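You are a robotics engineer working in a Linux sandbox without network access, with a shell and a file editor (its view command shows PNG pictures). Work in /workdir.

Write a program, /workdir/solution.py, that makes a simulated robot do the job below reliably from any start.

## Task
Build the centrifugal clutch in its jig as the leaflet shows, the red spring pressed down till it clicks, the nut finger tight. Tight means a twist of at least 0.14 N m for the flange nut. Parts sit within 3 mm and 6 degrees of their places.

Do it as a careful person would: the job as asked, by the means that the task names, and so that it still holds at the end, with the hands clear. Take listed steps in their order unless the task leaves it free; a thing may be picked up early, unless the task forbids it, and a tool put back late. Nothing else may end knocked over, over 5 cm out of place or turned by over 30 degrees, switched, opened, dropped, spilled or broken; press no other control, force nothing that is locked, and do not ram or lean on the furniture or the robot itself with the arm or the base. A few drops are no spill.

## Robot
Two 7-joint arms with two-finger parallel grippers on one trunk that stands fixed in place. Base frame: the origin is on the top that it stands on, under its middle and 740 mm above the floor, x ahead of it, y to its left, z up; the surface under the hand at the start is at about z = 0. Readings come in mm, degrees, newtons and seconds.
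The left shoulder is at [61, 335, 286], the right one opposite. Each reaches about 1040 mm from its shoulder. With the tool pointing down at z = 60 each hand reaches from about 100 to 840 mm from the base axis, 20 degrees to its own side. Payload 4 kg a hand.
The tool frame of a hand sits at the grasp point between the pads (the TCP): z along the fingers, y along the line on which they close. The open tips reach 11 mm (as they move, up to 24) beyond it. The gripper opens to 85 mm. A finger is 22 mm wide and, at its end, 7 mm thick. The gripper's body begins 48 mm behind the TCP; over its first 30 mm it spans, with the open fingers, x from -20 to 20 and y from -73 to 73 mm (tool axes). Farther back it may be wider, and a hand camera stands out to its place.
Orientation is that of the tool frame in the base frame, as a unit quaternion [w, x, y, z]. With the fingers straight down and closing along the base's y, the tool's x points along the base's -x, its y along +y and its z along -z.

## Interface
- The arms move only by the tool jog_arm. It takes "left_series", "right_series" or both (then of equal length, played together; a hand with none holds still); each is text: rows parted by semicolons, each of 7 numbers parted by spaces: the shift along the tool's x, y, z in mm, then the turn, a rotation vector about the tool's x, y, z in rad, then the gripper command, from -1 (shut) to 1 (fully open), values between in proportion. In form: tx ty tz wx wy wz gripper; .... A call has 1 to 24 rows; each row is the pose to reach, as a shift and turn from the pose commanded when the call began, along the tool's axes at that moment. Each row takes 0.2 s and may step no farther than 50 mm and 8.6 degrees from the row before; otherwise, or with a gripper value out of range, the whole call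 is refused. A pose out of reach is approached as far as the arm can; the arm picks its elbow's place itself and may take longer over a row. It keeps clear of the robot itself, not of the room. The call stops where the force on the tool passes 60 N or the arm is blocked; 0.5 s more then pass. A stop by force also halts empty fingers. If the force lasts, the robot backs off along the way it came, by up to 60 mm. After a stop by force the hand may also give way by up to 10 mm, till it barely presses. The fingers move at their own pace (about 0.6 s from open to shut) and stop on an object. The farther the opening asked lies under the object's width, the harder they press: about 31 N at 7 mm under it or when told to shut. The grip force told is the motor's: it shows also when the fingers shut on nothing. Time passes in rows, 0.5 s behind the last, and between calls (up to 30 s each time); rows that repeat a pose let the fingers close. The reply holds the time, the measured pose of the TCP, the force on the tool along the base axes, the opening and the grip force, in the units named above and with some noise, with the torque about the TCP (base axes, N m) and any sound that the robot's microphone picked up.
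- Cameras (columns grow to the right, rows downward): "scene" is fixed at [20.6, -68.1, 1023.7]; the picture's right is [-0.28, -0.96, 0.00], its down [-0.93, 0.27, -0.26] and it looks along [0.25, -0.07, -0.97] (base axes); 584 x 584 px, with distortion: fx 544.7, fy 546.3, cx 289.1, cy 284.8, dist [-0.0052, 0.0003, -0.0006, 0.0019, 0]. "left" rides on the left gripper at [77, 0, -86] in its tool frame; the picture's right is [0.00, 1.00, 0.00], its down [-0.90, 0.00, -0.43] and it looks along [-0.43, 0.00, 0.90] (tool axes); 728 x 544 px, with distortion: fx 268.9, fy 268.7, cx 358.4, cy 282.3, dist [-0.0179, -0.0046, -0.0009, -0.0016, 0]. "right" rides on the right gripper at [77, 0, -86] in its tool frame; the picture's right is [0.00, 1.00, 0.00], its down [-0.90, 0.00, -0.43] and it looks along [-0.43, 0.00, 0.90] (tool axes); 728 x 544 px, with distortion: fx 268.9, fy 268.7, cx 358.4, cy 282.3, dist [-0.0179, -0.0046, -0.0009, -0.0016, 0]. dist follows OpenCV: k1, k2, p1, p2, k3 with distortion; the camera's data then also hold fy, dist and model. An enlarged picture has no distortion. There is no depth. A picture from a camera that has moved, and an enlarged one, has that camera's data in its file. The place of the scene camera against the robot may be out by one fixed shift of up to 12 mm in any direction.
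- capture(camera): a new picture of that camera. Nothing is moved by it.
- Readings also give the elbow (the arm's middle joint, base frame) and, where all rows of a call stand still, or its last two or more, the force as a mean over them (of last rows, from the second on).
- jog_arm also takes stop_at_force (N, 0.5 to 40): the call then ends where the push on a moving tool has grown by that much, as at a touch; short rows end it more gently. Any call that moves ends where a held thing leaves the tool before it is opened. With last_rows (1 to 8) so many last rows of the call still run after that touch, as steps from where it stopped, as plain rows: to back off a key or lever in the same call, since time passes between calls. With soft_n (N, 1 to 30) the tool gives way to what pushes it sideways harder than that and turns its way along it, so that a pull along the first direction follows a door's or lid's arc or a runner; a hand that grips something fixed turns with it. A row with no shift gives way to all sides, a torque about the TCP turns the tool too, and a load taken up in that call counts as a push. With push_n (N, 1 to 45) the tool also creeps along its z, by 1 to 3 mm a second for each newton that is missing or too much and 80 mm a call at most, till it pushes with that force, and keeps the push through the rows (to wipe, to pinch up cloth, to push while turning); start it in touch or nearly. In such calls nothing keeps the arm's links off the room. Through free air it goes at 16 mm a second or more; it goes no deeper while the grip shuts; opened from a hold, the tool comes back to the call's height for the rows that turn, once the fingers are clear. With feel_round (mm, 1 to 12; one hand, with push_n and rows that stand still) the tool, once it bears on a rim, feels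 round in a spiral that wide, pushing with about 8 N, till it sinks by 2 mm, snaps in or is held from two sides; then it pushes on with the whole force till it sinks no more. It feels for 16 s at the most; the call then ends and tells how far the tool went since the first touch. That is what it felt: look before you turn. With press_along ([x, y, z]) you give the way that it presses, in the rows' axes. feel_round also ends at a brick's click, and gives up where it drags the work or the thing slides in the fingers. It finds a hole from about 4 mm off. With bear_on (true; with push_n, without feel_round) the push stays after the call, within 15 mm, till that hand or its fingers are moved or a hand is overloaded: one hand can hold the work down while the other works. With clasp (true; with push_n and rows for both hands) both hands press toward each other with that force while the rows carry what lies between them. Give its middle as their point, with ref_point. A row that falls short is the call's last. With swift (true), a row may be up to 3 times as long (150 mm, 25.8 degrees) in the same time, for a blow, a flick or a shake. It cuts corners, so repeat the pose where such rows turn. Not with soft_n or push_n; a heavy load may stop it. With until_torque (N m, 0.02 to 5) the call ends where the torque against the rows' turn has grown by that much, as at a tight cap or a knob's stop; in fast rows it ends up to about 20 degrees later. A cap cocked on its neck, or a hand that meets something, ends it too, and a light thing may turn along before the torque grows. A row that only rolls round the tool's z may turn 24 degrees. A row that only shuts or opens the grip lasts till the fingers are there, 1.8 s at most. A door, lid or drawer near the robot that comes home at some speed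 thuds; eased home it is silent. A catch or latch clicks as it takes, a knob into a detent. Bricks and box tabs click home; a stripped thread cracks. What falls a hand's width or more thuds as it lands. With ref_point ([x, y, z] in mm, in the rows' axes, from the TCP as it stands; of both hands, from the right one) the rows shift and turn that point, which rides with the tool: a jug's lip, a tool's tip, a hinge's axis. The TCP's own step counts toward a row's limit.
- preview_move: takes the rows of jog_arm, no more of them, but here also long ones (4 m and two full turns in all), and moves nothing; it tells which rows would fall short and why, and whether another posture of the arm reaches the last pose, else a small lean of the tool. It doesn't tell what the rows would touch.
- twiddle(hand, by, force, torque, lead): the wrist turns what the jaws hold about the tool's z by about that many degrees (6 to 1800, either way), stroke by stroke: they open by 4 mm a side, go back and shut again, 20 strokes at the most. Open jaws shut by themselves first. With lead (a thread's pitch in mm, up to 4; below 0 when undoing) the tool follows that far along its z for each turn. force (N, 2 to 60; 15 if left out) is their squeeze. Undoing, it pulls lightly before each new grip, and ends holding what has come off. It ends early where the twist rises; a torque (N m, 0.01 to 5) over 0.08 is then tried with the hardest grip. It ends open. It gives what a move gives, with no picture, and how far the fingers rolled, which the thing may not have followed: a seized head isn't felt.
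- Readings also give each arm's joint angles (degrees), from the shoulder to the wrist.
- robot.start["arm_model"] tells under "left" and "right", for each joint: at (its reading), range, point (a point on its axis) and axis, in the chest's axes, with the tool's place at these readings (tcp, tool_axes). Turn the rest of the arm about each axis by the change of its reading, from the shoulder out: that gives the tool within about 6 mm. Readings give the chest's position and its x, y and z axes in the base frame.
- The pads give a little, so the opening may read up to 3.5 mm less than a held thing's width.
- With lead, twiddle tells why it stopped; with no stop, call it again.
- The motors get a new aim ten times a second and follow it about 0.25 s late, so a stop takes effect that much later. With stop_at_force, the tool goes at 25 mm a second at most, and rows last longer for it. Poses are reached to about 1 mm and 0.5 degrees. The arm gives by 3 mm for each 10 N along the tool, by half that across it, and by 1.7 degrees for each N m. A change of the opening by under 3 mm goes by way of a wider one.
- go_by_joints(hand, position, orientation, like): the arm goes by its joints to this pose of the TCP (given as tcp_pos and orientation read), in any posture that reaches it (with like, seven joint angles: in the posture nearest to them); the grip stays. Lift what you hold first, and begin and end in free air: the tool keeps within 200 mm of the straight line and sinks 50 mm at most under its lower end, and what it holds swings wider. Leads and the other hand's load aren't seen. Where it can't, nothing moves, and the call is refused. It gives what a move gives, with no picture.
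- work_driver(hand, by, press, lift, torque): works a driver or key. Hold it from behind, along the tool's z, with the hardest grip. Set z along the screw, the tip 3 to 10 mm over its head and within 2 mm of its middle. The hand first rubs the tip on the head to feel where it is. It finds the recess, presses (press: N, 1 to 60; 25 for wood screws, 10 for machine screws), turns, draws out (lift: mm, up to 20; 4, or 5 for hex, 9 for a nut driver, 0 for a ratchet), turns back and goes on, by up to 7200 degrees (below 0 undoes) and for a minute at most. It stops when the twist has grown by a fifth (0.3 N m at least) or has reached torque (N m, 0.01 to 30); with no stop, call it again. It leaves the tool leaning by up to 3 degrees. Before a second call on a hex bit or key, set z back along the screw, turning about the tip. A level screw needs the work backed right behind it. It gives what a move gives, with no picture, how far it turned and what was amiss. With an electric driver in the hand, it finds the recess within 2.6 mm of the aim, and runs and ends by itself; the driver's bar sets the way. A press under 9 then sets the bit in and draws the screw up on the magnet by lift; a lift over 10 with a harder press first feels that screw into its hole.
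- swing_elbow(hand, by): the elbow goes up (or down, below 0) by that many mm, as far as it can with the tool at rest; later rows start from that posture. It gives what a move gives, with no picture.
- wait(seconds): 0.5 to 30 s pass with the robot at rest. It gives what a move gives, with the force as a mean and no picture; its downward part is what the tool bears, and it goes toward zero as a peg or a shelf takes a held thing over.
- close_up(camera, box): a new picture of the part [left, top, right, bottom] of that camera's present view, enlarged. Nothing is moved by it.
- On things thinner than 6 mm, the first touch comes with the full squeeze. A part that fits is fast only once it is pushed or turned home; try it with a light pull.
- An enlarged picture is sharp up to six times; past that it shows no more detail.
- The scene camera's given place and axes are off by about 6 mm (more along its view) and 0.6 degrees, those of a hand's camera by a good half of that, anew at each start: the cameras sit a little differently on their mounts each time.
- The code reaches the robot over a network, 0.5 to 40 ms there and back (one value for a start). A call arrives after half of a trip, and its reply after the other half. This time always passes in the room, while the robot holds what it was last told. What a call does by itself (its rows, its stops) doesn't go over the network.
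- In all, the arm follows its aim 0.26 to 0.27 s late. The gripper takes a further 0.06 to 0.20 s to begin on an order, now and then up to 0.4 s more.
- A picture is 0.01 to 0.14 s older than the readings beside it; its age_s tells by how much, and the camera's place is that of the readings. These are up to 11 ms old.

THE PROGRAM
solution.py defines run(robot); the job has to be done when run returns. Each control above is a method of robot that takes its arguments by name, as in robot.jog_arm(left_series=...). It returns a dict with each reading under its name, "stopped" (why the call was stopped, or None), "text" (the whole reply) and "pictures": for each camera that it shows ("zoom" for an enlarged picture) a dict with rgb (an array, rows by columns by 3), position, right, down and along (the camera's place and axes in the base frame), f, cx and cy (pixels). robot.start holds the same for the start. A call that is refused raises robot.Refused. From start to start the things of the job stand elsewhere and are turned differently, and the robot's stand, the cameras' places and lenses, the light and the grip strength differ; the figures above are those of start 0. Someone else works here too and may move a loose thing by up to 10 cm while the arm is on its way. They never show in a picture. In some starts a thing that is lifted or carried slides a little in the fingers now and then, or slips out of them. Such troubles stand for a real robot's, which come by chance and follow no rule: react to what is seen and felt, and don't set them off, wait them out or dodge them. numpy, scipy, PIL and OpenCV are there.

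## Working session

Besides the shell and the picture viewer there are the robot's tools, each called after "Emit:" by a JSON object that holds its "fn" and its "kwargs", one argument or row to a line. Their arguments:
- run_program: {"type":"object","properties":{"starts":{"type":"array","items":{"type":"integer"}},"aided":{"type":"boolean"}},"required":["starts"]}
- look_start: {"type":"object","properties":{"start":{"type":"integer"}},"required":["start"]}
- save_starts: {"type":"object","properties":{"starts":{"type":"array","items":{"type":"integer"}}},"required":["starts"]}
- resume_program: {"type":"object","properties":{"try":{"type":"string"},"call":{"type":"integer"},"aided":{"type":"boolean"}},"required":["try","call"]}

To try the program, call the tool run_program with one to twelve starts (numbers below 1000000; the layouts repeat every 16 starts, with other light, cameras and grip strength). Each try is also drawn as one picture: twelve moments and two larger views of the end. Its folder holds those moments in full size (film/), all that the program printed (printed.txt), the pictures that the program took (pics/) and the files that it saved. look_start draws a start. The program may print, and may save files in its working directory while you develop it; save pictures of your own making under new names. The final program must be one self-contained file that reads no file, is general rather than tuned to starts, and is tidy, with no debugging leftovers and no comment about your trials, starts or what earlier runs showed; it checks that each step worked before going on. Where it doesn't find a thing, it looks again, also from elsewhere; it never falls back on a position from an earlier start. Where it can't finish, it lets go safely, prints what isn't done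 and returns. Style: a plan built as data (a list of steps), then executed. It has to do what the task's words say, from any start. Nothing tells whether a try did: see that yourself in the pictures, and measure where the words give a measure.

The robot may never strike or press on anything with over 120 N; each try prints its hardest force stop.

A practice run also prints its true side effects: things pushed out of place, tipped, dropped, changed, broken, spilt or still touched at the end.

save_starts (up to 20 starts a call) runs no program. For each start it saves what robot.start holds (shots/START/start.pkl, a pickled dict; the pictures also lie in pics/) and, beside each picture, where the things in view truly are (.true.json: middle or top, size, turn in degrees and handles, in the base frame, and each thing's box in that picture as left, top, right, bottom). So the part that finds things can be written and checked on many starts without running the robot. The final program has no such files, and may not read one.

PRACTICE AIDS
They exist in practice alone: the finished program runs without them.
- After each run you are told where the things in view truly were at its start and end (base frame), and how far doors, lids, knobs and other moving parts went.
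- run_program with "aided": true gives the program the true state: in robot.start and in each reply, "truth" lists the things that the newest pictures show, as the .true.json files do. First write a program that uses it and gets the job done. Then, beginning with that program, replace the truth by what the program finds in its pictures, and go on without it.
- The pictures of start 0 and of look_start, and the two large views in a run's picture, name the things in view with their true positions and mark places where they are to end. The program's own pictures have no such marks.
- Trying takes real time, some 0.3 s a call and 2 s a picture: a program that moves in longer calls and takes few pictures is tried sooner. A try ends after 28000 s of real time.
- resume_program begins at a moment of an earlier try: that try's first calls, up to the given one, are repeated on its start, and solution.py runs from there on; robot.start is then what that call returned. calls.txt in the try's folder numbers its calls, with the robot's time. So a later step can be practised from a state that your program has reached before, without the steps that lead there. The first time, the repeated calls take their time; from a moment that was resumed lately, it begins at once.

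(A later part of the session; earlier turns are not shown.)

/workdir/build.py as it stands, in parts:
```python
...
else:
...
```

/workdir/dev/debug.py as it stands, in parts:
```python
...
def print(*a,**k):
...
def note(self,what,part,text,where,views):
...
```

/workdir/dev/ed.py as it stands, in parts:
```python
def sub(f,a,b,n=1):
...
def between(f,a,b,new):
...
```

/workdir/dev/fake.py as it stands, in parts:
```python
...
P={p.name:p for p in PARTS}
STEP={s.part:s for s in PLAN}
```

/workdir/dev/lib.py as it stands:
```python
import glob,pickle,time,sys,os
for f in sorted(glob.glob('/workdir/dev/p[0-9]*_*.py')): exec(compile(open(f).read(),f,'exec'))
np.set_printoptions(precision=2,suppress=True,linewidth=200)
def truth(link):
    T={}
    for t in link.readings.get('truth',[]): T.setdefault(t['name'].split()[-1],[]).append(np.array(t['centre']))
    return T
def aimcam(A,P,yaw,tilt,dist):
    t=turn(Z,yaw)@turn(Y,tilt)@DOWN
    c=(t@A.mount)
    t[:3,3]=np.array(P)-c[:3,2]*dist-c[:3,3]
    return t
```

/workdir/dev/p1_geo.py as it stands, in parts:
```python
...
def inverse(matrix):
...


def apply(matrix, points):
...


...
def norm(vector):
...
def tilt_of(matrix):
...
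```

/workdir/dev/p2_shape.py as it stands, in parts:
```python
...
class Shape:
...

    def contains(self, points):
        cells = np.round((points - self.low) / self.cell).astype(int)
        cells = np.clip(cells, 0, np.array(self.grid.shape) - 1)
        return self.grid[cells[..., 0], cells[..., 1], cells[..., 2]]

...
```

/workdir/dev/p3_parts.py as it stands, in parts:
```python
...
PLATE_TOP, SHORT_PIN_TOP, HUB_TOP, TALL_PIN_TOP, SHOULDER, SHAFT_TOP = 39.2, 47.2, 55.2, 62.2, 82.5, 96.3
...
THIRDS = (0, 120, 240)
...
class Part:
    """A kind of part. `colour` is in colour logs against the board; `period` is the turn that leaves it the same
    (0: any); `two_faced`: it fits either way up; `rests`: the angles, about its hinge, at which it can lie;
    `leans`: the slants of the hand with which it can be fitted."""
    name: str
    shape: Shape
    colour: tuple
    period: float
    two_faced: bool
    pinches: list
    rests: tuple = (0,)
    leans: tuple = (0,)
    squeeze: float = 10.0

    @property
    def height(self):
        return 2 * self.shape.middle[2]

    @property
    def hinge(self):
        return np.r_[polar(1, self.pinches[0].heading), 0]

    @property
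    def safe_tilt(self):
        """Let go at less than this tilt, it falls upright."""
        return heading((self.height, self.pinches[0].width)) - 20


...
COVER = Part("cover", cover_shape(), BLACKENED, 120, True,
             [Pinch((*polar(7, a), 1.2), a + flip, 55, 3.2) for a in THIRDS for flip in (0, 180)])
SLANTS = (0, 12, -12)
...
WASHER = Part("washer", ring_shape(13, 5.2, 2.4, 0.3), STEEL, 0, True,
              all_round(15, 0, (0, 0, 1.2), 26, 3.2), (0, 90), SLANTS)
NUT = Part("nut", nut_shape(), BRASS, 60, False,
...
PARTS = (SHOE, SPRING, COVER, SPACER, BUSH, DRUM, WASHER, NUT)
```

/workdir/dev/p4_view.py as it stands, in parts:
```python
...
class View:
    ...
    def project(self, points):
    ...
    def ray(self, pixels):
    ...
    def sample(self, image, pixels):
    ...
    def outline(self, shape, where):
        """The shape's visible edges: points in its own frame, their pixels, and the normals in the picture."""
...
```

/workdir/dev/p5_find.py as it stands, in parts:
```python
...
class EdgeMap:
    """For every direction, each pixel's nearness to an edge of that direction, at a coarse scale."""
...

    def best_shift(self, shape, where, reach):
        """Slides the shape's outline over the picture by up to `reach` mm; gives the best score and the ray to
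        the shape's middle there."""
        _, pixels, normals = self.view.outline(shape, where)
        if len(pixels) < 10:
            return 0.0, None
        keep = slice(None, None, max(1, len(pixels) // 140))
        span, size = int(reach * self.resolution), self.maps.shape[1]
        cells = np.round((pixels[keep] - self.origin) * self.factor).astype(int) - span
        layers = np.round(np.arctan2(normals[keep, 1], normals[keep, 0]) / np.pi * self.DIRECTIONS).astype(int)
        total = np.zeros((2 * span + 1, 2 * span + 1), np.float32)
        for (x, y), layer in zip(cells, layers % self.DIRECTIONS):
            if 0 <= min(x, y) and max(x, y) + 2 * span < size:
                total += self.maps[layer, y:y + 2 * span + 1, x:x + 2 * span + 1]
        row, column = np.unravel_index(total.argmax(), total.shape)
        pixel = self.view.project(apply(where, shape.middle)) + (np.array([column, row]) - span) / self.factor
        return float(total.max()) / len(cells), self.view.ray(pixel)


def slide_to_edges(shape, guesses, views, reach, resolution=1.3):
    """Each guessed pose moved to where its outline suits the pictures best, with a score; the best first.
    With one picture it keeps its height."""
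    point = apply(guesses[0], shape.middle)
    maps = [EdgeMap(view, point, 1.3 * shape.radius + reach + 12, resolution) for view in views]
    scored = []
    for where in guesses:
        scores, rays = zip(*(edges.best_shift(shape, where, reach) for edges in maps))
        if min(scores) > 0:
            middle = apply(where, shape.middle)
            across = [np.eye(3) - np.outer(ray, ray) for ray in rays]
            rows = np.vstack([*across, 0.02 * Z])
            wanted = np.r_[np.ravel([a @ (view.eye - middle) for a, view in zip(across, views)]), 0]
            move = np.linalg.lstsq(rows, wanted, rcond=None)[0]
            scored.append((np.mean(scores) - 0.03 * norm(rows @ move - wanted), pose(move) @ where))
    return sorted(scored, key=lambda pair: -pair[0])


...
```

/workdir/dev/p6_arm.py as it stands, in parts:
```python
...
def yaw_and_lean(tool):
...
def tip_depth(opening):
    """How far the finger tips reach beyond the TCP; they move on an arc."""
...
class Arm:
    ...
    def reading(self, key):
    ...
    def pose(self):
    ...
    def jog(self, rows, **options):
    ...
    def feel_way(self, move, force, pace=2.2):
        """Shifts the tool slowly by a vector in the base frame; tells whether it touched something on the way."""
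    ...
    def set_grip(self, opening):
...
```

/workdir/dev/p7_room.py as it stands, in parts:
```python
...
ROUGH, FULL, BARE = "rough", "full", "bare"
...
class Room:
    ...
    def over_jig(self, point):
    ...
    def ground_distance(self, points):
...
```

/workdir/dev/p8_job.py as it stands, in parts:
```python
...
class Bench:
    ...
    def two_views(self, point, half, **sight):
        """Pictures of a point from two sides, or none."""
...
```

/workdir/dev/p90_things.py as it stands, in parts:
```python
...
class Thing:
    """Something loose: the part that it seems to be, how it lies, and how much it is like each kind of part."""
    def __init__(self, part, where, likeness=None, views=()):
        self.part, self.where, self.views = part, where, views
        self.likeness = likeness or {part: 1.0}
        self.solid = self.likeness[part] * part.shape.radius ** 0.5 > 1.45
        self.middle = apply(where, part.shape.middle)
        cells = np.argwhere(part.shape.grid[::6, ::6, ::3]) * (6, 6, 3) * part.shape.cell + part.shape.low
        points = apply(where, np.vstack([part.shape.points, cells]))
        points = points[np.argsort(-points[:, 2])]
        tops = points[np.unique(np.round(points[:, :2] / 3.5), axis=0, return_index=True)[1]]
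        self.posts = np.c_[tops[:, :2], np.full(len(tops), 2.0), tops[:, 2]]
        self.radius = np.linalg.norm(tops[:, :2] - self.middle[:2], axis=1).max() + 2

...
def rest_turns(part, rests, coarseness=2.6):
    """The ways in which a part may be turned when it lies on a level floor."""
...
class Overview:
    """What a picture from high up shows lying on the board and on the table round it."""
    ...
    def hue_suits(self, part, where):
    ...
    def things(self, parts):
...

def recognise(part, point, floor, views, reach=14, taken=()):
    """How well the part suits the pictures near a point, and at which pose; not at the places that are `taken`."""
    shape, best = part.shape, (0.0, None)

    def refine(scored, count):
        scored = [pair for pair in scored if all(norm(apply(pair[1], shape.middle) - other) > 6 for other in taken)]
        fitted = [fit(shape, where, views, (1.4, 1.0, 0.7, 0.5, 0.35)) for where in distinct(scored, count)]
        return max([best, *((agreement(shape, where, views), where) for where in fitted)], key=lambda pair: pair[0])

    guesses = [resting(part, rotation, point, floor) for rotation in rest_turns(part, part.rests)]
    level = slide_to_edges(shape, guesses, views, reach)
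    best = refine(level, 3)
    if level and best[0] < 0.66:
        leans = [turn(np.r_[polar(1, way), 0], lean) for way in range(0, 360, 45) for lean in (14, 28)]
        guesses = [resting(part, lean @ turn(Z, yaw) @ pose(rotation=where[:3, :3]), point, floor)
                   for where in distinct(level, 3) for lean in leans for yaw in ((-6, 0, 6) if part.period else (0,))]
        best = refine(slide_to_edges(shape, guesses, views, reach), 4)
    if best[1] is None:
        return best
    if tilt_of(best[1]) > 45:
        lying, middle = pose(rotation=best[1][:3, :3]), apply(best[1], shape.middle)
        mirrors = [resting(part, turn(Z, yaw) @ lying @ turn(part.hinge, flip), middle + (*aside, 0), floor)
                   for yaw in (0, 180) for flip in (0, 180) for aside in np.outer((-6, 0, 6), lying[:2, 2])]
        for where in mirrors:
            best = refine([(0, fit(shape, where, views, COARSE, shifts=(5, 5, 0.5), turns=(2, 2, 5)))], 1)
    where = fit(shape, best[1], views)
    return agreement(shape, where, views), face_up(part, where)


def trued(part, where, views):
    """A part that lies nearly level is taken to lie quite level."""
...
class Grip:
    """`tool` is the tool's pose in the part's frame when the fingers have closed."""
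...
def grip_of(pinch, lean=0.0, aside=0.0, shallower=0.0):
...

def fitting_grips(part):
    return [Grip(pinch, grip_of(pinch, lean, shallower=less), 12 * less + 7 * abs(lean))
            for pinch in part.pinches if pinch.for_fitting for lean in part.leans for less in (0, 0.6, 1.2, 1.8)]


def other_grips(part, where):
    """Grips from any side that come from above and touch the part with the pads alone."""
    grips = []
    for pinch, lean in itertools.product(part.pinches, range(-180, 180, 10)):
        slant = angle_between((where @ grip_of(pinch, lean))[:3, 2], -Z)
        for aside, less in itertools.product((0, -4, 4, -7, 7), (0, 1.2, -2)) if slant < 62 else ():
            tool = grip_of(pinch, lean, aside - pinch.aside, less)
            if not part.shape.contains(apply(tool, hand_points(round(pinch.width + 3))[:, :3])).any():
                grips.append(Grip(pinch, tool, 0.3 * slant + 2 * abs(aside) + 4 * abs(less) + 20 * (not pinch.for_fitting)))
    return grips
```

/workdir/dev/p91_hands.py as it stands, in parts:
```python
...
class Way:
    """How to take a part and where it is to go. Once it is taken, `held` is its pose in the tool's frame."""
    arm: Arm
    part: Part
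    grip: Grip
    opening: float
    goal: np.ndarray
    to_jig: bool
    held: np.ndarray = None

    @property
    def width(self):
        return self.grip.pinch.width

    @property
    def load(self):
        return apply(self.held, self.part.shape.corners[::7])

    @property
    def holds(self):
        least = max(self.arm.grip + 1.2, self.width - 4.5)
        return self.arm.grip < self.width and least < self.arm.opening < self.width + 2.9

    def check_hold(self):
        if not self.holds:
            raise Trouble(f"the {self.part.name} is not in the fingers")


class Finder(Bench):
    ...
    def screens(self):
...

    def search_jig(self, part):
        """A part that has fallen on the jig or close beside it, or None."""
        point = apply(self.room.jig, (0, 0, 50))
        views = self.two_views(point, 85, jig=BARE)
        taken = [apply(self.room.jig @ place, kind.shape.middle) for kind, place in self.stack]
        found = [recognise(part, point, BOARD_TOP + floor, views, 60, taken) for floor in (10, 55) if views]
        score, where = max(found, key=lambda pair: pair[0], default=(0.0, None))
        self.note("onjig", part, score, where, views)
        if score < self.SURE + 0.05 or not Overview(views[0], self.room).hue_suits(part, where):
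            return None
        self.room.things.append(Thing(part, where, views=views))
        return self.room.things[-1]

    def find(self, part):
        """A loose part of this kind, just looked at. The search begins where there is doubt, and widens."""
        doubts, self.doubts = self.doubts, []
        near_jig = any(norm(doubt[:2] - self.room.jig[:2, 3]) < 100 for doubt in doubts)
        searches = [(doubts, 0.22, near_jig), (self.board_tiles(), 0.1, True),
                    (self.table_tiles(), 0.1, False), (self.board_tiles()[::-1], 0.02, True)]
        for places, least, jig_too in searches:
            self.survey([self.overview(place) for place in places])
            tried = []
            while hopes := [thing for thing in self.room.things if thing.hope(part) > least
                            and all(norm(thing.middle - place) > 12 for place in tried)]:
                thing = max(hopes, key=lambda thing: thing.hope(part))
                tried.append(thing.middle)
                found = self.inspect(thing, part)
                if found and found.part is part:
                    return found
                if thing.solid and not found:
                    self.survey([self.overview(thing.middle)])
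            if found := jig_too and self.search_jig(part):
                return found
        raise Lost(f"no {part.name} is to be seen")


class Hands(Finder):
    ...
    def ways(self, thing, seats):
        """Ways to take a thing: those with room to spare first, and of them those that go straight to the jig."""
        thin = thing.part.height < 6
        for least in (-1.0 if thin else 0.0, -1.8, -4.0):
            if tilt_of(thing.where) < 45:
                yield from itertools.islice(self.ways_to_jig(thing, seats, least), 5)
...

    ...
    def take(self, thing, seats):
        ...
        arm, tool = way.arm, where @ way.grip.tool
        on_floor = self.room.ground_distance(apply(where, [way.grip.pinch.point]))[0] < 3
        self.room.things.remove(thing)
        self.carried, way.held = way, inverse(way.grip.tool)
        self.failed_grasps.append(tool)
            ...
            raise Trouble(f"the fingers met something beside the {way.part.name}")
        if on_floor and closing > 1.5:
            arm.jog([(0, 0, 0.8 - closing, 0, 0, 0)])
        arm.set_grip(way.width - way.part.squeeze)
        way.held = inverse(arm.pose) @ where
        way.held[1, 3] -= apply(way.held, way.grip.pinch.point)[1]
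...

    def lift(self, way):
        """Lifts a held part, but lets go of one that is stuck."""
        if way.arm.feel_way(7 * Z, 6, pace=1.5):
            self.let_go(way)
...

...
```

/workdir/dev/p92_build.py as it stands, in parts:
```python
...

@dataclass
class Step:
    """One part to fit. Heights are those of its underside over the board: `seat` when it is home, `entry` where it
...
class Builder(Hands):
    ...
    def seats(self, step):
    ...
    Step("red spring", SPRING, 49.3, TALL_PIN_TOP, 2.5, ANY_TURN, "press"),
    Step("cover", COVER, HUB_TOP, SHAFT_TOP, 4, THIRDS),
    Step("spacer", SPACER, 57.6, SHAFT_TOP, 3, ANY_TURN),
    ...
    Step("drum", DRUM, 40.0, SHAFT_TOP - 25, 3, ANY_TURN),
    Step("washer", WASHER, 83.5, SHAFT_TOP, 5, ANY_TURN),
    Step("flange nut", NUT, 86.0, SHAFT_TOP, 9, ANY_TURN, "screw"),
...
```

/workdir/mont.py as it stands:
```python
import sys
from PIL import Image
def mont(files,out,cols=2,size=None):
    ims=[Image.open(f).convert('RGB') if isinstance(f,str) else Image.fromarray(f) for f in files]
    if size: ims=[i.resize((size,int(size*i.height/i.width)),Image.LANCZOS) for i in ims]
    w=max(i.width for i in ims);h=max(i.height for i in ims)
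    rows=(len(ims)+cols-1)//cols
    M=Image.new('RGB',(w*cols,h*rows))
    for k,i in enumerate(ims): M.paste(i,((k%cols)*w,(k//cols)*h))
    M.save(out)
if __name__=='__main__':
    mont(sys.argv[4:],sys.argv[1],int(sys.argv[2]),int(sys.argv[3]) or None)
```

Emit:
{"fn": "run_program", "kwargs": {
  "starts": [25,41],
  "aided": true
}}

```text
start 25: the program ran to its end; ended at 446 s after 190 calls; force stops 0; side effects: none; picture: runs/018_start25/film.png
truly, at the start (base frame, mm): clutch shoe middle [113.0, -19.0, 14.0], turned 129.0 degrees; clutch shoe middle [107.0, -161.0, 16.0], turned 57.0 degrees; clutch shoe middle [347.0, -95.0, 22.0], turned -55.0 degrees; three-cornered shoe cover middle [227.0, 120.0, 24.0], turned -90.0 degrees; drum spacer middle [417.0, -52.0, 18.0], turned 14.0 degrees; bronze bush middle [288.0, -313.0, 23.0], turned 93.0 degrees; sprocket drum middle [401.0, 37.0, 36.0], turned 8.0 degrees; drum washer middle [210.0, -330.0, 24.0], turned -90.0 degrees; red garter spring middle [325.0, 120.0, 26.0], turned -90.0 degrees; flange nut middle [245.0, -391.0, 20.0], turned -135.0 degrees; clutch leaflet middle [565.0, -125.0, 133.0], turned -90.0 degrees; clutch back plate middle [270.0, -100.0, 63.0], turned -90.0 degrees; clutch board middle [280.0, -100.0, 14.0], turned -90.0 degrees
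truly, at the end (base frame, mm): clutch shoe middle [114.0, -18.0, 8.0], turned 136.0 degrees; clutch shoe middle [107.0, -161.0, 16.0], turned 57.0 degrees; clutch shoe middle [347.0, -95.0, 22.0], turned -55.0 degrees; three-cornered shoe cover middle [227.0, 120.0, 24.0], turned -90.0 degrees; drum spacer middle [417.0, -52.0, 18.0], turned 14.0 degrees; bronze bush middle [288.0, -313.0, 23.0], turned 93.0 degrees; sprocket drum middle [401.0, 37.0, 36.0], turned 8.0 degrees; drum washer middle [210.0, -212.0, 15.0], turned -84.0 degrees; red garter spring middle [325.0, 120.0, 26.0], turned -90.0 degrees; flange nut middle [245.0, -391.0, 20.0], turned -135.0 degrees; clutch back plate middle [270.0, -100.0, 63.0], turned -90.0 degrees; clutch board middle [280.0, -100.0, 14.0], turned -90.0 degrees; clutch leaflet middle [565.0, -125.0, 133.0], turned -90.0 degrees
stand deep HELD 31s [24.7, 24.1, 24.1, 24.1] 29.7
sq 4 back 0 push 0 touch z 23.5 f 0.6 closed z 24.1 f 2.1 HELD 30s [24.2, 24.2, 24.2, 24.2] 6.4
sq 6 back 0 push 0 touch z 23.5 f 0.3 closed z 26.4 f 5.1 lost 1s [20.3, 19.8] 2.5
sq 10 back 0 push 0 touch z 23.5 f 1.0 closed z 26.6 f 0.9 lost 3s [15.6, 15.6] 0.1
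sq 6 back 0.6 push 0 touch z 23.6 f 0.6 closed z 26.4 f 2.9 lost 2s [19.6, 19.6] 0.0
sq 10 back 0 push 20 touch z 23.3 f 0.6 closed z 26.7 f 4.8 pushed z 26.5 f 15.2 lost 2s [16.3, 16.1] 1.4
sq 5 back 0 push 20 touch z 23.7 f 0.2 closed z 24.2 f 1.7 pushed z 24.1 f 11.3 HELD 30s [24.0, 24.0, 24.0, 24.0] 10.5
sq 3 back 0 push 0 touch z 23.6 f 0.3 closed z 25.3 f 3.4 lost 3s [23.2, 22.8] 0.9
sq 4 back 0 push 0 touch z 23.4 f 0.5 closed z 23.9 f 1.3 HELD 31s [24.1, 24.1, 24.1, 24.1] 6.5
sq 6 back 0 push 0 touch z 23.6 f 1.1 closed z 24.1 f -0.3 HELD 31s [24.1, 24.1, 24.1, 24.1] 17.5
sq 10 back 0 push 0 touch z 23.6 f 0.5 closed z 24.1 f 2.4 lost 2s [24.0, 15.5] 35.9
sq 6 back 0.6 push 0 touch z 23.4 f 0.7 closed z 23.9 f -0.4 HELD 30s [24.0, 24.0, 24.0, 24.0] 17.4
sq 10 back 0 push 20 touch z 23.4 f 1.0 closed z 24.1 f 2.1 pushed z 24.1 f 10.8 HELD 30s [24.0, 24.0, 24.0, 24.0] 36.2
sq 5 back 0 push 20 touch z 23.5 f 0.2 closed z 24.0 f 2.5 pushed z 23.9 f 11.4 HELD 31s [24.1, 24.1, 24.1, 24.1] 11.1
sq 3 back 0 push 0 touch z 23.6 f 1.1 closed z 24.1 f 1.9 lost 29s [23.9, 23.9, 23.9, 23.9] 4.3

start 41: the program ran to its end; ended at 440 s after 200 calls; force stops 0; side effects: none; picture: runs/018_start41/film.png
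truly, at the start (base frame, mm): clutch shoe middle [113.0, -19.0, 14.0], turned 129.0 degrees; clutch shoe middle [107.0, -161.0, 16.0], turned 57.0 degrees; clutch shoe middle [347.0, -95.0, 22.0], turned -55.0 degrees; three-cornered shoe cover middle [227.0, 120.0, 24.0], turned -90.0 degrees; drum spacer middle [417.0, -52.0, 18.0], turned 14.0 degrees; bronze bush middle [288.0, -313.0, 23.0], turned 93.0 degrees; sprocket drum middle [401.0, 37.0, 36.0], turned 8.0 degrees; drum washer middle [210.0, -330.0, 24.0], turned -90.0 degrees; red garter spring middle [325.0, 120.0, 26.0], turned -90.0 degrees; flange nut middle [245.0, -391.0, 20.0], turned -135.0 degrees; clutch leaflet middle [565.0, -125.0, 133.0], turned -90.0 degrees; clutch back plate middle [270.0, -100.0, 63.0], turned -90.0 degrees; clutch board middle [280.0, -100.0, 14.0], turned -90.0 degrees
truly, at the end (base frame, mm): clutch shoe middle [114.0, -18.0, 8.0], turned 136.0 degrees; clutch shoe middle [107.0, -161.0, 16.0], turned 56.0 degrees; clutch shoe middle [347.0, -95.0, 22.0], turned -55.0 degrees; three-cornered shoe cover middle [227.0, 120.0, 24.0], turned -90.0 degrees; drum spacer middle [417.0, -52.0, 18.0], turned 14.0 degrees; bronze bush middle [288.0, -313.0, 23.0], turned 93.0 degrees; sprocket drum middle [401.0, 37.0, 36.0], turned 8.0 degrees; drum washer middle [203.0, -220.0, 15.0], turned -84.0 degrees; red garter spring middle [325.0, 120.0, 26.0], turned -90.0 degrees; flange nut middle [245.0, -391.0, 20.0], turned -135.0 degrees; clutch back plate middle [270.0, -100.0, 63.0], turned -90.0 degrees; clutch board middle [280.0, -100.0, 14.0], turned -90.0 degrees; clutch leaflet middle [565.0, -125.0, 133.0], turned -90.0 degrees
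stand deep HELD 31s [24.9, 24.6, 24.6, 24.6] 27.3
sq 4 back 0 push 0 touch z 23.3 f 0.7 closed z 24.0 f 0.9 HELD 31s [24.4, 24.4, 24.4, 24.4] 5.5
sq 6 back 0 push 0 touch z 23.7 f 0.0 closed z 24.2 f 0.5 HELD 31s [23.8, 23.8, 23.8, 23.8] 12.2
sq 10 back 0 push 0 touch z 23.3 f 0.1 closed z 26.6 f 1.3 lost 2s [16.3, 15.8] 0.0
sq 6 back 0.6 push 0 touch z 23.4 f 0.7 closed z 26.5 f 3.3 lost 2s [19.9, 19.9] 0.0
sq 10 back 0 push 20 touch z 23.4 f 1.2 closed z 23.9 f 0.9 pushed z 23.9 f 11.9 HELD 30s [23.9, 23.9, 23.9, 23.9] 23.3
sq 5 back 0 push 20 touch z 23.5 f 0.6 closed z 24.1 f 3.3 pushed z 24.1 f 11.4 HELD 31s [24.1, 24.1, 24.1, 24.1] 9.6
sq 3 back 0 push 0 touch z 23.4 f 0.4 closed z 23.9 f 1.4 lost 31s [23.9, 23.9, 23.9, 23.9] 3.2
sq 4 back 0 push 0 touch z 23.6 f 1.7 closed z 24.1 f 1.5 HELD 31s [24.0, 24.0, 24.0, 24.0] 5.9
sq 6 back 0 push 0 touch z 23.8 f 0.5 closed z 26.4 f 5.8 lost 1s [20.5, 19.5] 2.3
sq 10 back 0 push 0 touch z 23.4 f 0.5 closed z 26.3 f 6.2 lost 3s [15.7, 15.7] 0.0
sq 6 back 0.6 push 0 touch z 23.5 f -0.1 closed z 26.6 f 3.8 lost 2s [19.8, 19.8] 0.0
sq 10 back 0 push 20 touch z 23.8 f 0.7 closed z 24.1 f 4.4 pushed z 24.1 f 10.6 lost 10s [24.4, 24.4, 15.8] 28.9
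sq 5 back 0 push 20 touch z 23.6 f 1.2 closed z 24.1 f 0.9 pushed z 24.0 f 12.8 HELD 29s [24.1, 24.1, 24.1, 24.1] 9.4
sq 3 back 0 push 0 touch z 23.6 f 0.3 closed z 24.0 f 1.3 lost 3s [23.7, 23.7] 3.0
```

```bash
cd /workdir; for d in runs/012_* runs/013_* runs/014_*; do f=$d/log.txt; [ -f $f ] || f=$d/printed.txt; echo "$d: $(grep -E '^(first|second|third|red|cover|spacer|bush|drum|washer|flange).*: ' $f | grep -v -E 'out of the way|no clear way' | sed -E 's/the (left|right) arm was //; s/; the commanded.*//; s/stopped in row//; s/\((left|right) hand\)//' | cut -c1-90 | tr '\n' '|') $(grep -c 'slid True' $f) slid"; done; python3 - <<'E'
import cv2,glob,numpy as np
fs=[glob.glob(f'/workdir/runs/014_start30/n0{k}*jpg')[0] for k in (49,52,60)]
cv2.imwrite('/tmp/a.png',np.vstack([cv2.resize(cv2.imread(f),(1200,448)) for f in fs]))
E
```

```text
runs/012_start0: third shoe: the shoe is not in the fingers.|spacer: stopped on its way:  13 : the held thing left the tool|flange nut: it isn't home yet.|flange nut: it isn't home yet.|flange nut: it isn't home yet.|flange nut: it isn't home yet.|flange nut: stopped on its way:  14 : the force on the tool passed its limit at 74 N (the |flange nut: neither hand can get at the nut.|flange nut: neither hand can get at the nut.| 2 slid
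runs/012_start11: flange nut: it isn't home yet.|flange nut: it isn't home yet.| 0 slid
runs/012_start12: second shoe: the shoe is no longer where it was.|third shoe: neither hand can get at the shoe.|third shoe: neither hand can get at the shoe.|third shoe: neither hand can get at the shoe.|third shoe: neither hand can get at the shoe.|third shoe: neither hand can get at the shoe.|third shoe: neither hand can get at the shoe.|third shoe: neither hand can get at the shoe.|third shoe: neither hand can get at the shoe.|third shoe: neither hand can get at the shoe.|third shoe: neither hand can get at the shoe.|third shoe: neither hand can get at the shoe.|third shoe: neither hand can get at the shoe.| 0 slid
runs/012_start15: spacer: it isn't home yet.|spacer: it isn't home yet.|washer: stopped on its way:  8 : the held thing left the tool|washer: it isn't home yet.|washer: it isn't home yet.| 0 slid
runs/012_start4: spacer: it isn't home yet.|spacer: it isn't home yet.|flange nut: it isn't home yet.|flange nut: it isn't home yet.|flange nut: it isn't home yet.|flange nut: it isn't home yet.|flange nut: there is no way back to the nut.|flange nut: stopped on its way:  13 : the force on the tool passed its limit at 66 N (the |flange nut: neither hand can get at the nut.|flange nut: stopped on its way:  18 : the arm was blocked (upper arm on something outside)|flange nut: neither hand can get at the nut.|flange nut: stopped on its way:  17 : the arm was blocked (upper arm on something outside)|flange nut: neither hand can get at the nut.|flange nut: stopped on its way:  17 : the arm was blocked (upper arm on something outside)|flange nut: neither hand can get at the nut.|flange nut: stopped on its way:  15 : the arm was blocked (upper arm on something outside)|flange nut: stopped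 on its way:  13 : the arm was blocked (upper arm on something outside)| 1 slid
runs/012_start8: bush: the bush is no longer where it was.|flange nut: the fingers met something beside the nut.|flange nut: neither hand can get at the nut.|flange nut: neither hand can get at the nut.|flange nut: neither hand can get at the nut.|flange nut: neither hand can get at the nut.|flange nut: neither hand can get at the nut.|flange nut: neither hand can get at the nut.|flange nut: neither hand can get at the nut.|flange nut: neither hand can get at the nut.|flange nut: neither hand can get at the nut.|flange nut: neither hand can get at the nut.| 1 slid
runs/013_start15:  0 slid
runs/014_start17: cover: the cover is not in the fingers.|flange nut: it isn't home yet.| 0 slid
runs/014_start18:  0 slid
runs/014_start19: red spring: it isn't home yet.| 0 slid
runs/014_start21: second shoe: the shoe is no longer where it was.| 0 slid
runs/014_start22:  0 slid
runs/014_start23:  0 slid
runs/014_start24:  0 slid
runs/014_start25: red spring: it isn't home yet.|washer: stopped on its way:  6 : the held thing left the tool| 0 slid
runs/014_start26: second shoe: stopped on its way:  10 : the held thing left the tool|third shoe: the shoe is not in the fingers.|cover: the cover is not in the fingers.| 1 slid
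runs/014_start28: first shoe: the shoe is no longer where it was.|third shoe: stopped on its way:  17 : the held thing left the tool|bush: the fingers met something beside the bush.| 0 slid
runs/014_start29:  0 slid
runs/014_start30: first shoe: the shoe is no longer where it was.|washer: stopped:  2 : the held thing left the tool|washer: the washer is not in the fingers.|washer: the fingers met something beside the washer.| 0 slid
```

View /tmp/a.png

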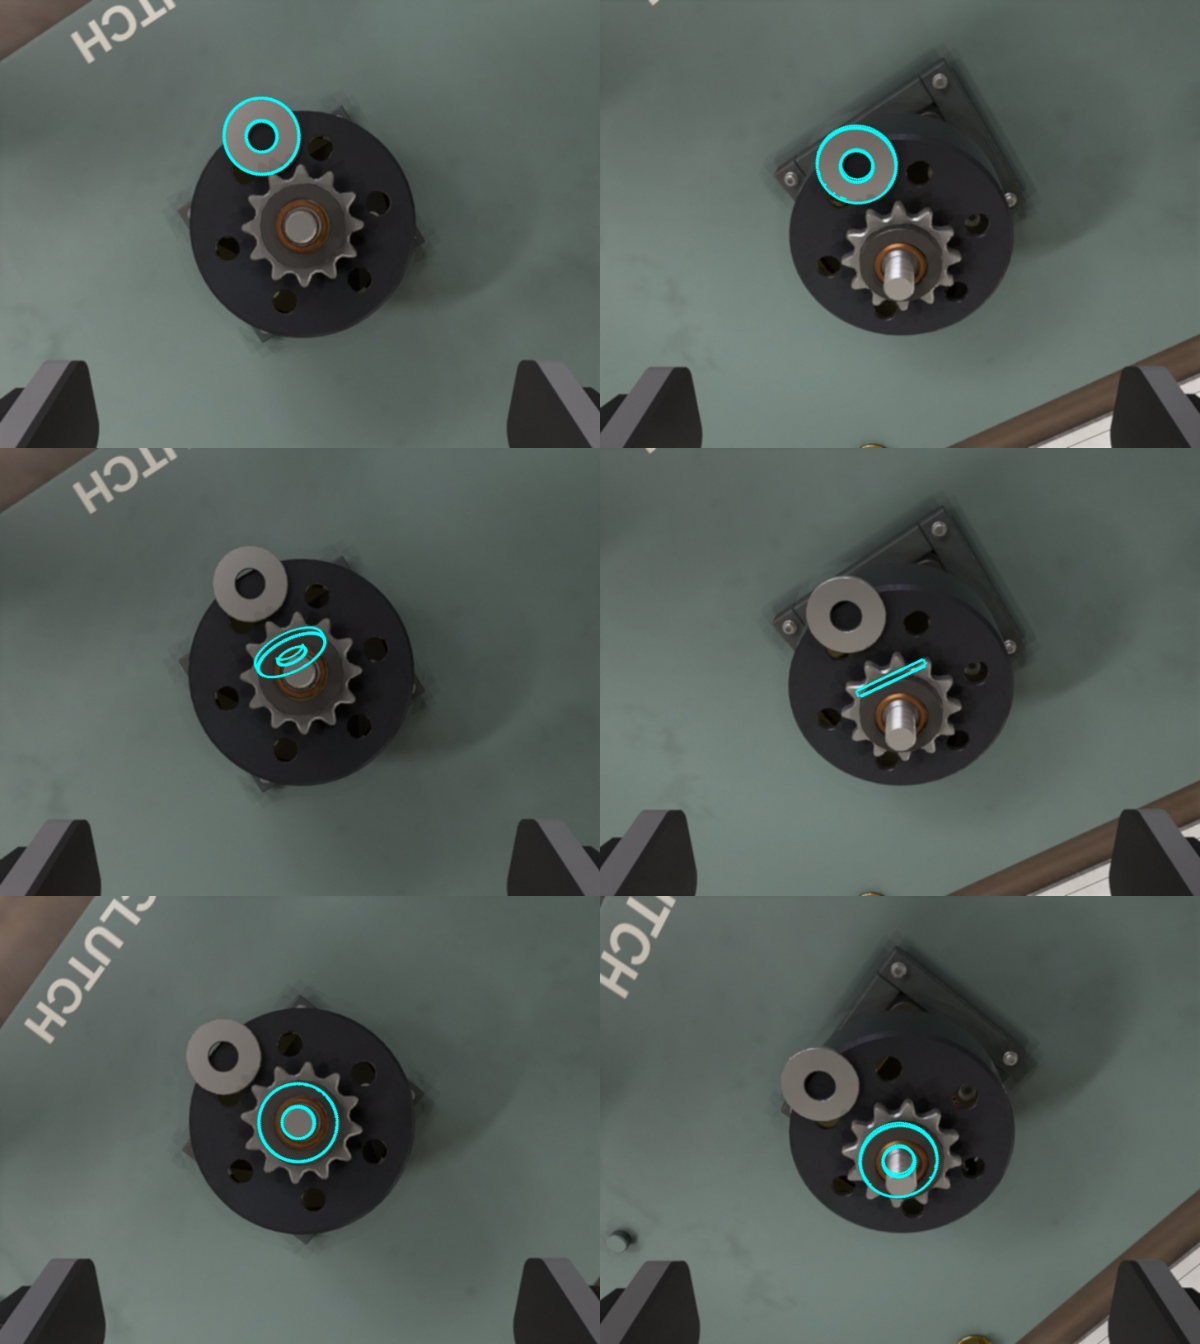

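```bash
cd /workdir; cat > /tmp/e.py <<'E'
exec(open('/workdir/dev/ed.py').read())
# thin parts
sub('p3_parts.py','''    squeeze: float = 10.0

''','''
''')
sub('p3_parts.py','''    @property
    def hinge(self):''','''    @property
    def thin(self):
        return self.height < 3

    @property
    def hinge(self):''')
sub('p3_parts.py','a + flip, 55, 3.2)','a + flip, 55, 5)')
sub('p3_parts.py','(0, 0, 1.2), 26, 3.2)','(0, 0, 1.2), 26, 5)')
sub('p90_things.py','''def fitting_grips(part):
    return [Grip(pinch, grip_of(pinch, lean, shallower=less), 12 * less + 7 * abs(lean))
            for pinch in part.pinches if pinch.for_fitting for lean in part.leans for less in (0, 0.6, 1.2, 1.8)]
''','''def fitting_grips(part):
    shallower = (0, 1.8, 3.4) if part.thin else (0, 0.6, 1.2, 1.8)
    return [Grip(pinch, grip_of(pinch, lean, shallower=less), 12 * less + 7 * abs(lean))
            for pinch in part.pinches if pinch.for_fitting for lean in part.leans for less in shallower]
''')
sub('p90_things.py','''    grips = []
    for pinch, lean''','''    grips, shallower = [], (0, 1.8, 3.4) if part.thin else (0, 1.2, -2)
    for pinch, lean''')
sub('p90_things.py','(0, -4, 4, -7, 7), (0, 1.2, -2))','(0, -4, 4, -7, 7), shallower)')
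sub('p91_hands.py','''        thin = thing.part.height < 6
        for least in (-1.0 if thin else 0.0, -1.8, -4.0):''','''        for least in (-1.0 if thing.part.height < 6 else 0.0, -1.8, -4.0):''')
sub('p91_hands.py','''        on_floor = self.room.ground_distance(apply(where, [way.grip.pinch.point]))[0] < 3
''','''        on_floor = self.room.ground_distance(apply(where, [way.grip.pinch.point]))[0] < 3
        on_floor |= way.part.thin and self.room.over_jig(thing.middle)
''')
sub('p91_hands.py','''        if on_floor and closing > 1.5:
            arm.jog([(0, 0, 0.8 - closing, 0, 0, 0)])
        arm.set_grip(way.width - way.part.squeeze)
''','''        if on_floor and touched and abs(closing - 1.3) > 0.4:
            arm.jog([(0, 0, 1.3 - closing, 0, 0, 0)])
        arm.set_grip(way.width - (LIGHT_SQUEEZE if on_floor and way.part.thin else FULL_SQUEEZE))
''')
sub('p91_hands.py','''        if way.arm.feel_way(7 * Z, 6, pace=1.5):''','''        if way.arm.feel_way(7 * Z, 6 + np.clip(way.arm.reading("contact_force")[2], 0, 20), pace=1.5):''')
sub('p91_hands.py','''@dataclass
class Way:''','''# How far under a part's width the fingers are told to close. Squeezed hard, a thin part creeps out of the very tips.
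FULL_SQUEEZE, LIGHT_SQUEEZE = 10.0, 4.5


@dataclass
class Way:''')
sub('p92_build.py','HUB_TOP, SHAFT_TOP, 4, THIRDS','HUB_TOP, SHAFT_TOP, 5, THIRDS')
sub('p92_build.py','83.5, SHAFT_TOP, 5, ANY','83.5, SHAFT_TOP, 7, ANY')
# joint search
between('p5_find.py','''    def best_shift(self''','''def slide_to_edges''','''    def scores(self, shape, where, reach):
        """How well the shape's outline suits the picture at each shift by up to `reach` mm; none is in the middle."""
        _, pixels, normals = self.view.outline(shape, where)
        keep = slice(None, None, max(1, len(pixels) // 140))
        span, size = int(reach * self.resolution), self.maps.shape[1]
        cells = np.round((pixels[keep] - self.origin) * self.factor).astype(int) - span
        layers = np.round(np.arctan2(normals[keep, 1], normals[keep, 0]) / np.pi * self.DIRECTIONS).astype(int)
        total = np.zeros((2 * span + 1, 2 * span + 1), np.float32)
        for (x, y), layer in zip(cells, layers % self.DIRECTIONS) if len(cells) >= 10 else ():
            if 0 <= min(x, y) and max(x, y) + 2 * span < size:
                total += self.maps[layer, y:y + 2 * span + 1, x:x + 2 * span + 1] / len(cells)
        return total

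    def best_shift(self, shape, where, reach):
        """The best score of the shifted outline, and the ray to the shape's middle there."""
        scores = self.scores(shape, where, reach)
        cell = np.array(np.unravel_index(scores.argmax(), scores.shape)[::-1]) - len(scores) // 2
        return float(scores.max()), self.view.ray(self.view.project(apply(where, shape.middle)) + cell / self.factor)


''')
sub('p90_things.py','''def recognise(part, point, floor, views, reach=14, taken=()):
    """How well the part suits the pictures near a point, and at which pose; not at the places that are `taken`."""
''','''def likely_places(part, point, views, reach, count):
    """The places at which all views best suggest the part's middle, with their scores. They lie within reach of
    the point, and up to 15 mm over or under it."""
    shape = part.shape
    guesses = [pose(point - apply(rotation, shape.middle)) @ rotation for rotation in rest_turns(part, part.rests, 4)]
    grid = point + np.mgrid[-reach:reach:1.5, -reach:reach:1.5, -15:15:1.5].T.reshape(20, -1, 3)
    total = np.zeros(grid.shape[:2])
    for view in views:
        edges = EdgeMap(view, point, 1.3 * shape.radius + reach + 22, 1.0)
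        scores = np.max([edges.scores(shape, where, reach + 10) for where in guesses], 0)
        total += view.sample(scores, (view.project(grid) - view.project(point)) * edges.factor + len(scores) // 2)
    for _ in range(count):
        place = grid.reshape(-1, 3)[total.argmax()]
        yield total.max(), place
        total[np.linalg.norm(grid - place, axis=2) < 14] = 0


def recognise(part, point, floor, views, reach=14):
    """How well the part suits the pictures near a point, and at which pose."""
''')
sub('p90_things.py','''        scored = [pair for pair in scored if all(norm(apply(pair[1], shape.middle) - other) > 6 for other in taken)]
''','')
between('p91_hands.py','''    def search_jig(''','''    def find(self''','''    def fallen_on_jig(self, part, views):
        """The pose of a part that lies on the jig or close beside it, apart from those that are built in; or None."""
        places = [found for height in (10, 40, 70)
                  for found in likely_places(part, apply(self.room.jig, (0, 0, height)), views, 66, 5)]
        best = (self.SURE + 0.05, None)
        for _, place in sorted(places, key=lambda found: -found[0])[:8]:
            score, where = recognise(part, place, place[2] - part.height / 2, views, 8)
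            if score > best[0] and Overview(views[0], self.room).hue_suits(part, where):
                inner = apply(where, part.shape.inner_points())
                if sum(shape.contains(apply(inverse(at), inner)).mean() for shape, at in self.screens()) < 0.25:
                    best = (score, where)
        self.note("onjig", part, *best, views)
        return best[1]

    def search_jig(self, part):
        views = self.two_views(apply(self.room.jig, (0, 0, 50)), 85, jig=BARE)
        where = self.fallen_on_jig(part, views) if views else None
        if where is None:
            return None
        self.room.things.append(Thing(part, where, views=views))
        return self.room.things[-1]

''')
sub('p2_shape.py','''    def contains(self''','''    def inner_points(self):
        return np.argwhere(self.grid[::6, ::6, ::3]) * (6, 6, 3) * self.cell + self.low

    def contains(self''')
sub('p90_things.py','''        cells = np.argwhere(part.shape.grid[::6, ::6, ::3]) * (6, 6, 3) * part.shape.cell + part.shape.low
        points = apply(where, np.vstack([part.shape.points, cells]))''','''        points = apply(where, np.vstack([part.shape.points, part.shape.inner_points()]))''')
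E
python3 /tmp/e.py; ls runs/*/*onjig*pkl; cat > /tmp/i.py <<'E'
exec(open('/workdir/dev/fake.py').read())
print([(p.name,len(p.shape.inner_points())) for p in PARTS])
for f in sys.argv[1:]:
    b,D=load(f[5:]);part=P[D['part']];t=time.time()
    b.note=lambda *a:print(a[2],end=' ')
    w=b.fallen_on_jig(part,D['views'])
    print(f,None if w is None else (apply(w,part.shape.middle).round(1),round(tilt_of(w))),round(time.time()-t),flush=True)
E
python3 /tmp/i.py $(ls runs/014_start30/*onjig*pkl | head -5)
```

```text
runs/012_start0/n082_onjig_nut.pkl
runs/012_start0/n086_onjig_nut.pkl
runs/012_start0/n090_onjig_nut.pkl
runs/012_start0/n094_onjig_nut.pkl
runs/012_start0/n098_onjig_nut.pkl
runs/012_start0/n103_onjig_nut.pkl
runs/012_start15/n052_onjig_washer.pkl
runs/012_start15/n060_onjig_washer.pkl
runs/012_start4/n057_onjig_nut.pkl
runs/012_start4/n063_onjig_nut.pkl
runs/012_start4/n067_onjig_nut.pkl
runs/012_start4/n069_onjig_nut.pkl
runs/012_start4/n072_onjig_nut.pkl
runs/012_start4/n076_onjig_nut.pkl
runs/012_start4/n079_onjig_nut.pkl
runs/012_start4/n082_onjig_nut.pkl
runs/012_start4/n086_onjig_nut.pkl
runs/012_start4/n089_onjig_nut.pkl
runs/012_start4/n091_onjig_nut.pkl
runs/012_start4/n094_onjig_nut.pkl
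runs/012_start4/n098_onjig_nut.pkl
runs/012_start4/n102_onjig_nut.pkl
runs/014_start30/n049_onjig_washer.pkl
runs/014_start30/n052_onjig_washer.pkl
runs/014_start30/n057_onjig_washer.pkl
runs/014_start30/n060_onjig_washer.pkl
runs/014_start30/n067_onjig_washer.pkl
runs/014_start30/n083_onjig_washer.pkl
runs/016_start30/n018_onjig_washer.pkl
[('shoe', 684), ('spring', 62), ('cover', 382), ('spacer', 150), ('bush', 36), ('drum', 2085), ('washer', 82), ('nut', 126)]
0.6886835441633272 runs/014_start30/n049_onjig_washer.pkl (array([236.2, -94.9,  83.6]), 3) 44
0.6803883592585676 runs/014_start30/n052_onjig_washer.pkl (array([234.5, -98.1,  83.8]), 3) 44
0.664621049707079 runs/014_start30/n057_onjig_washer.pkl (array([234.5, -98.3,  83.3]), 2) 43
0.6631151552164332 runs/014_start30/n060_onjig_washer.pkl (array([234.8, -98.3,  83.5]), 5) 38
0.6971253930929444 runs/014_start30/n067_onjig_washer.pkl (array([234.8, -98.1,  83.6]), 3) 28
```

```bash
cd /workdir; cat > /tmp/i.py <<'E'
exec(open('/workdir/dev/fake.py').read())
for f in ('016_start25/n002*','016_start25/n005*','016_start25/n023*','016_start25/n026*','014_start30/n049*','014_start18/n011*'):
    b,D=load(f+'pkl');part=P[D['part']];t=time.time()
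    b.room.things=[t for t in b.room.things if norm(t.middle-apply(D['where'],part.shape.middle))>15]
    th=Thing(part,trued(part,D['where'],D['views']));print(f,part.name,th.middle,tilt_of(th.where))
    for way in itertools.islice(b.ways(th,b.seats(STEP[part])),3):
        tool=th.where@way.grip.tool
        print('  ',way.arm.name,way.to_jig,way.opening,'tip z',round(apply(tool,(0,0,tip_depth(way.width)))[2],1),yaw_and_lean(tool),round(time.time()-t,1))
E
python3 /tmp/i.py; python3 build.py dev
```

```text
016_start25/n002* washer [ 210.17 -329.76   24.66] 0.00011459347208369784
   left True 40 tip z 19.7 (117.40056235622946, array([ 0., -0.,  0.])) 0.5
   left True 40 tip z 19.7 (102.40056235626702, array([ 0., -0.,  0.])) 0.6
   left True 40 tip z 19.7 (132.40056235620446, array([ 0., -0.,  0.])) 0.7
016_start25/n005* washer [ 279.68 -219.55   15.13] 0.00011459665254114654
   left True 40 tip z 13.5 (113.72419286493754, array([ 0., -0.,  0.])) 0.7
   left True 40 tip z 13.5 (128.72419286490876, array([ 0., -0.,  0.])) 0.8
   left True 40 tip z 13.5 (98.72419286497765, array([ 0., -0.,  0.])) 0.9
016_start25/n023* cover [226.7  120.36  24.54] 0.0001145998329103289
   right True 69 tip z 19.5 (-89.977589474548, array([ 0., -0.,  0.])) 0.2
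   right True 69 tip z 19.5 (-149.97758947479682, array([ 0., -0.,  0.])) 0.2
   right True 69 tip z 19.5 (-29.977589475017222, array([ 0., -0.,  0.])) 0.2
016_start25/n026* cover [206.9   30.8   15.11] 0.0001145998329103289
   right True 69 tip z 13.5 (-119.72500550721512, array([ 0., -0.,  0.])) 0.2
   right True 69 tip z 13.5 (-179.72500550720514, array([ 0., -0.,  0.])) 0.2
   right True 69 tip z 13.5 (-59.72500550737611, array([ 0., -0.,  0.])) 0.3
014_start30/n049* washer [236.13 -94.96  83.61] 0.00011459665254114654
   right True 40 tip z 82.0 (-26.763723412189695, array([ 0., -0.,  0.])) 1.2
   right True 40 tip z 82.0 (-11.763723412181383, array([ 0., -0.,  0.])) 1.3
   right True 40 tip z 82.0 (3.2362765878331095, array([ 0., -0.,  0.])) 1.4
014_start18/n011* shoe [117.04 136.17  14.48] 32.198088953117136
   right False 71.9 tip z 12.5 (4.859094212689747, array([-3.94,  7.64,  0.  ])) 0.9
   right False 71.9 tip z 12.5 (-175.14090578716431, array([-3.94,  7.64,  0.  ])) 1.0
   right False 71.9 tip z 13.7 (4.859094212689747, array([-3.94,  7.64,  0.  ])) 1.4
```

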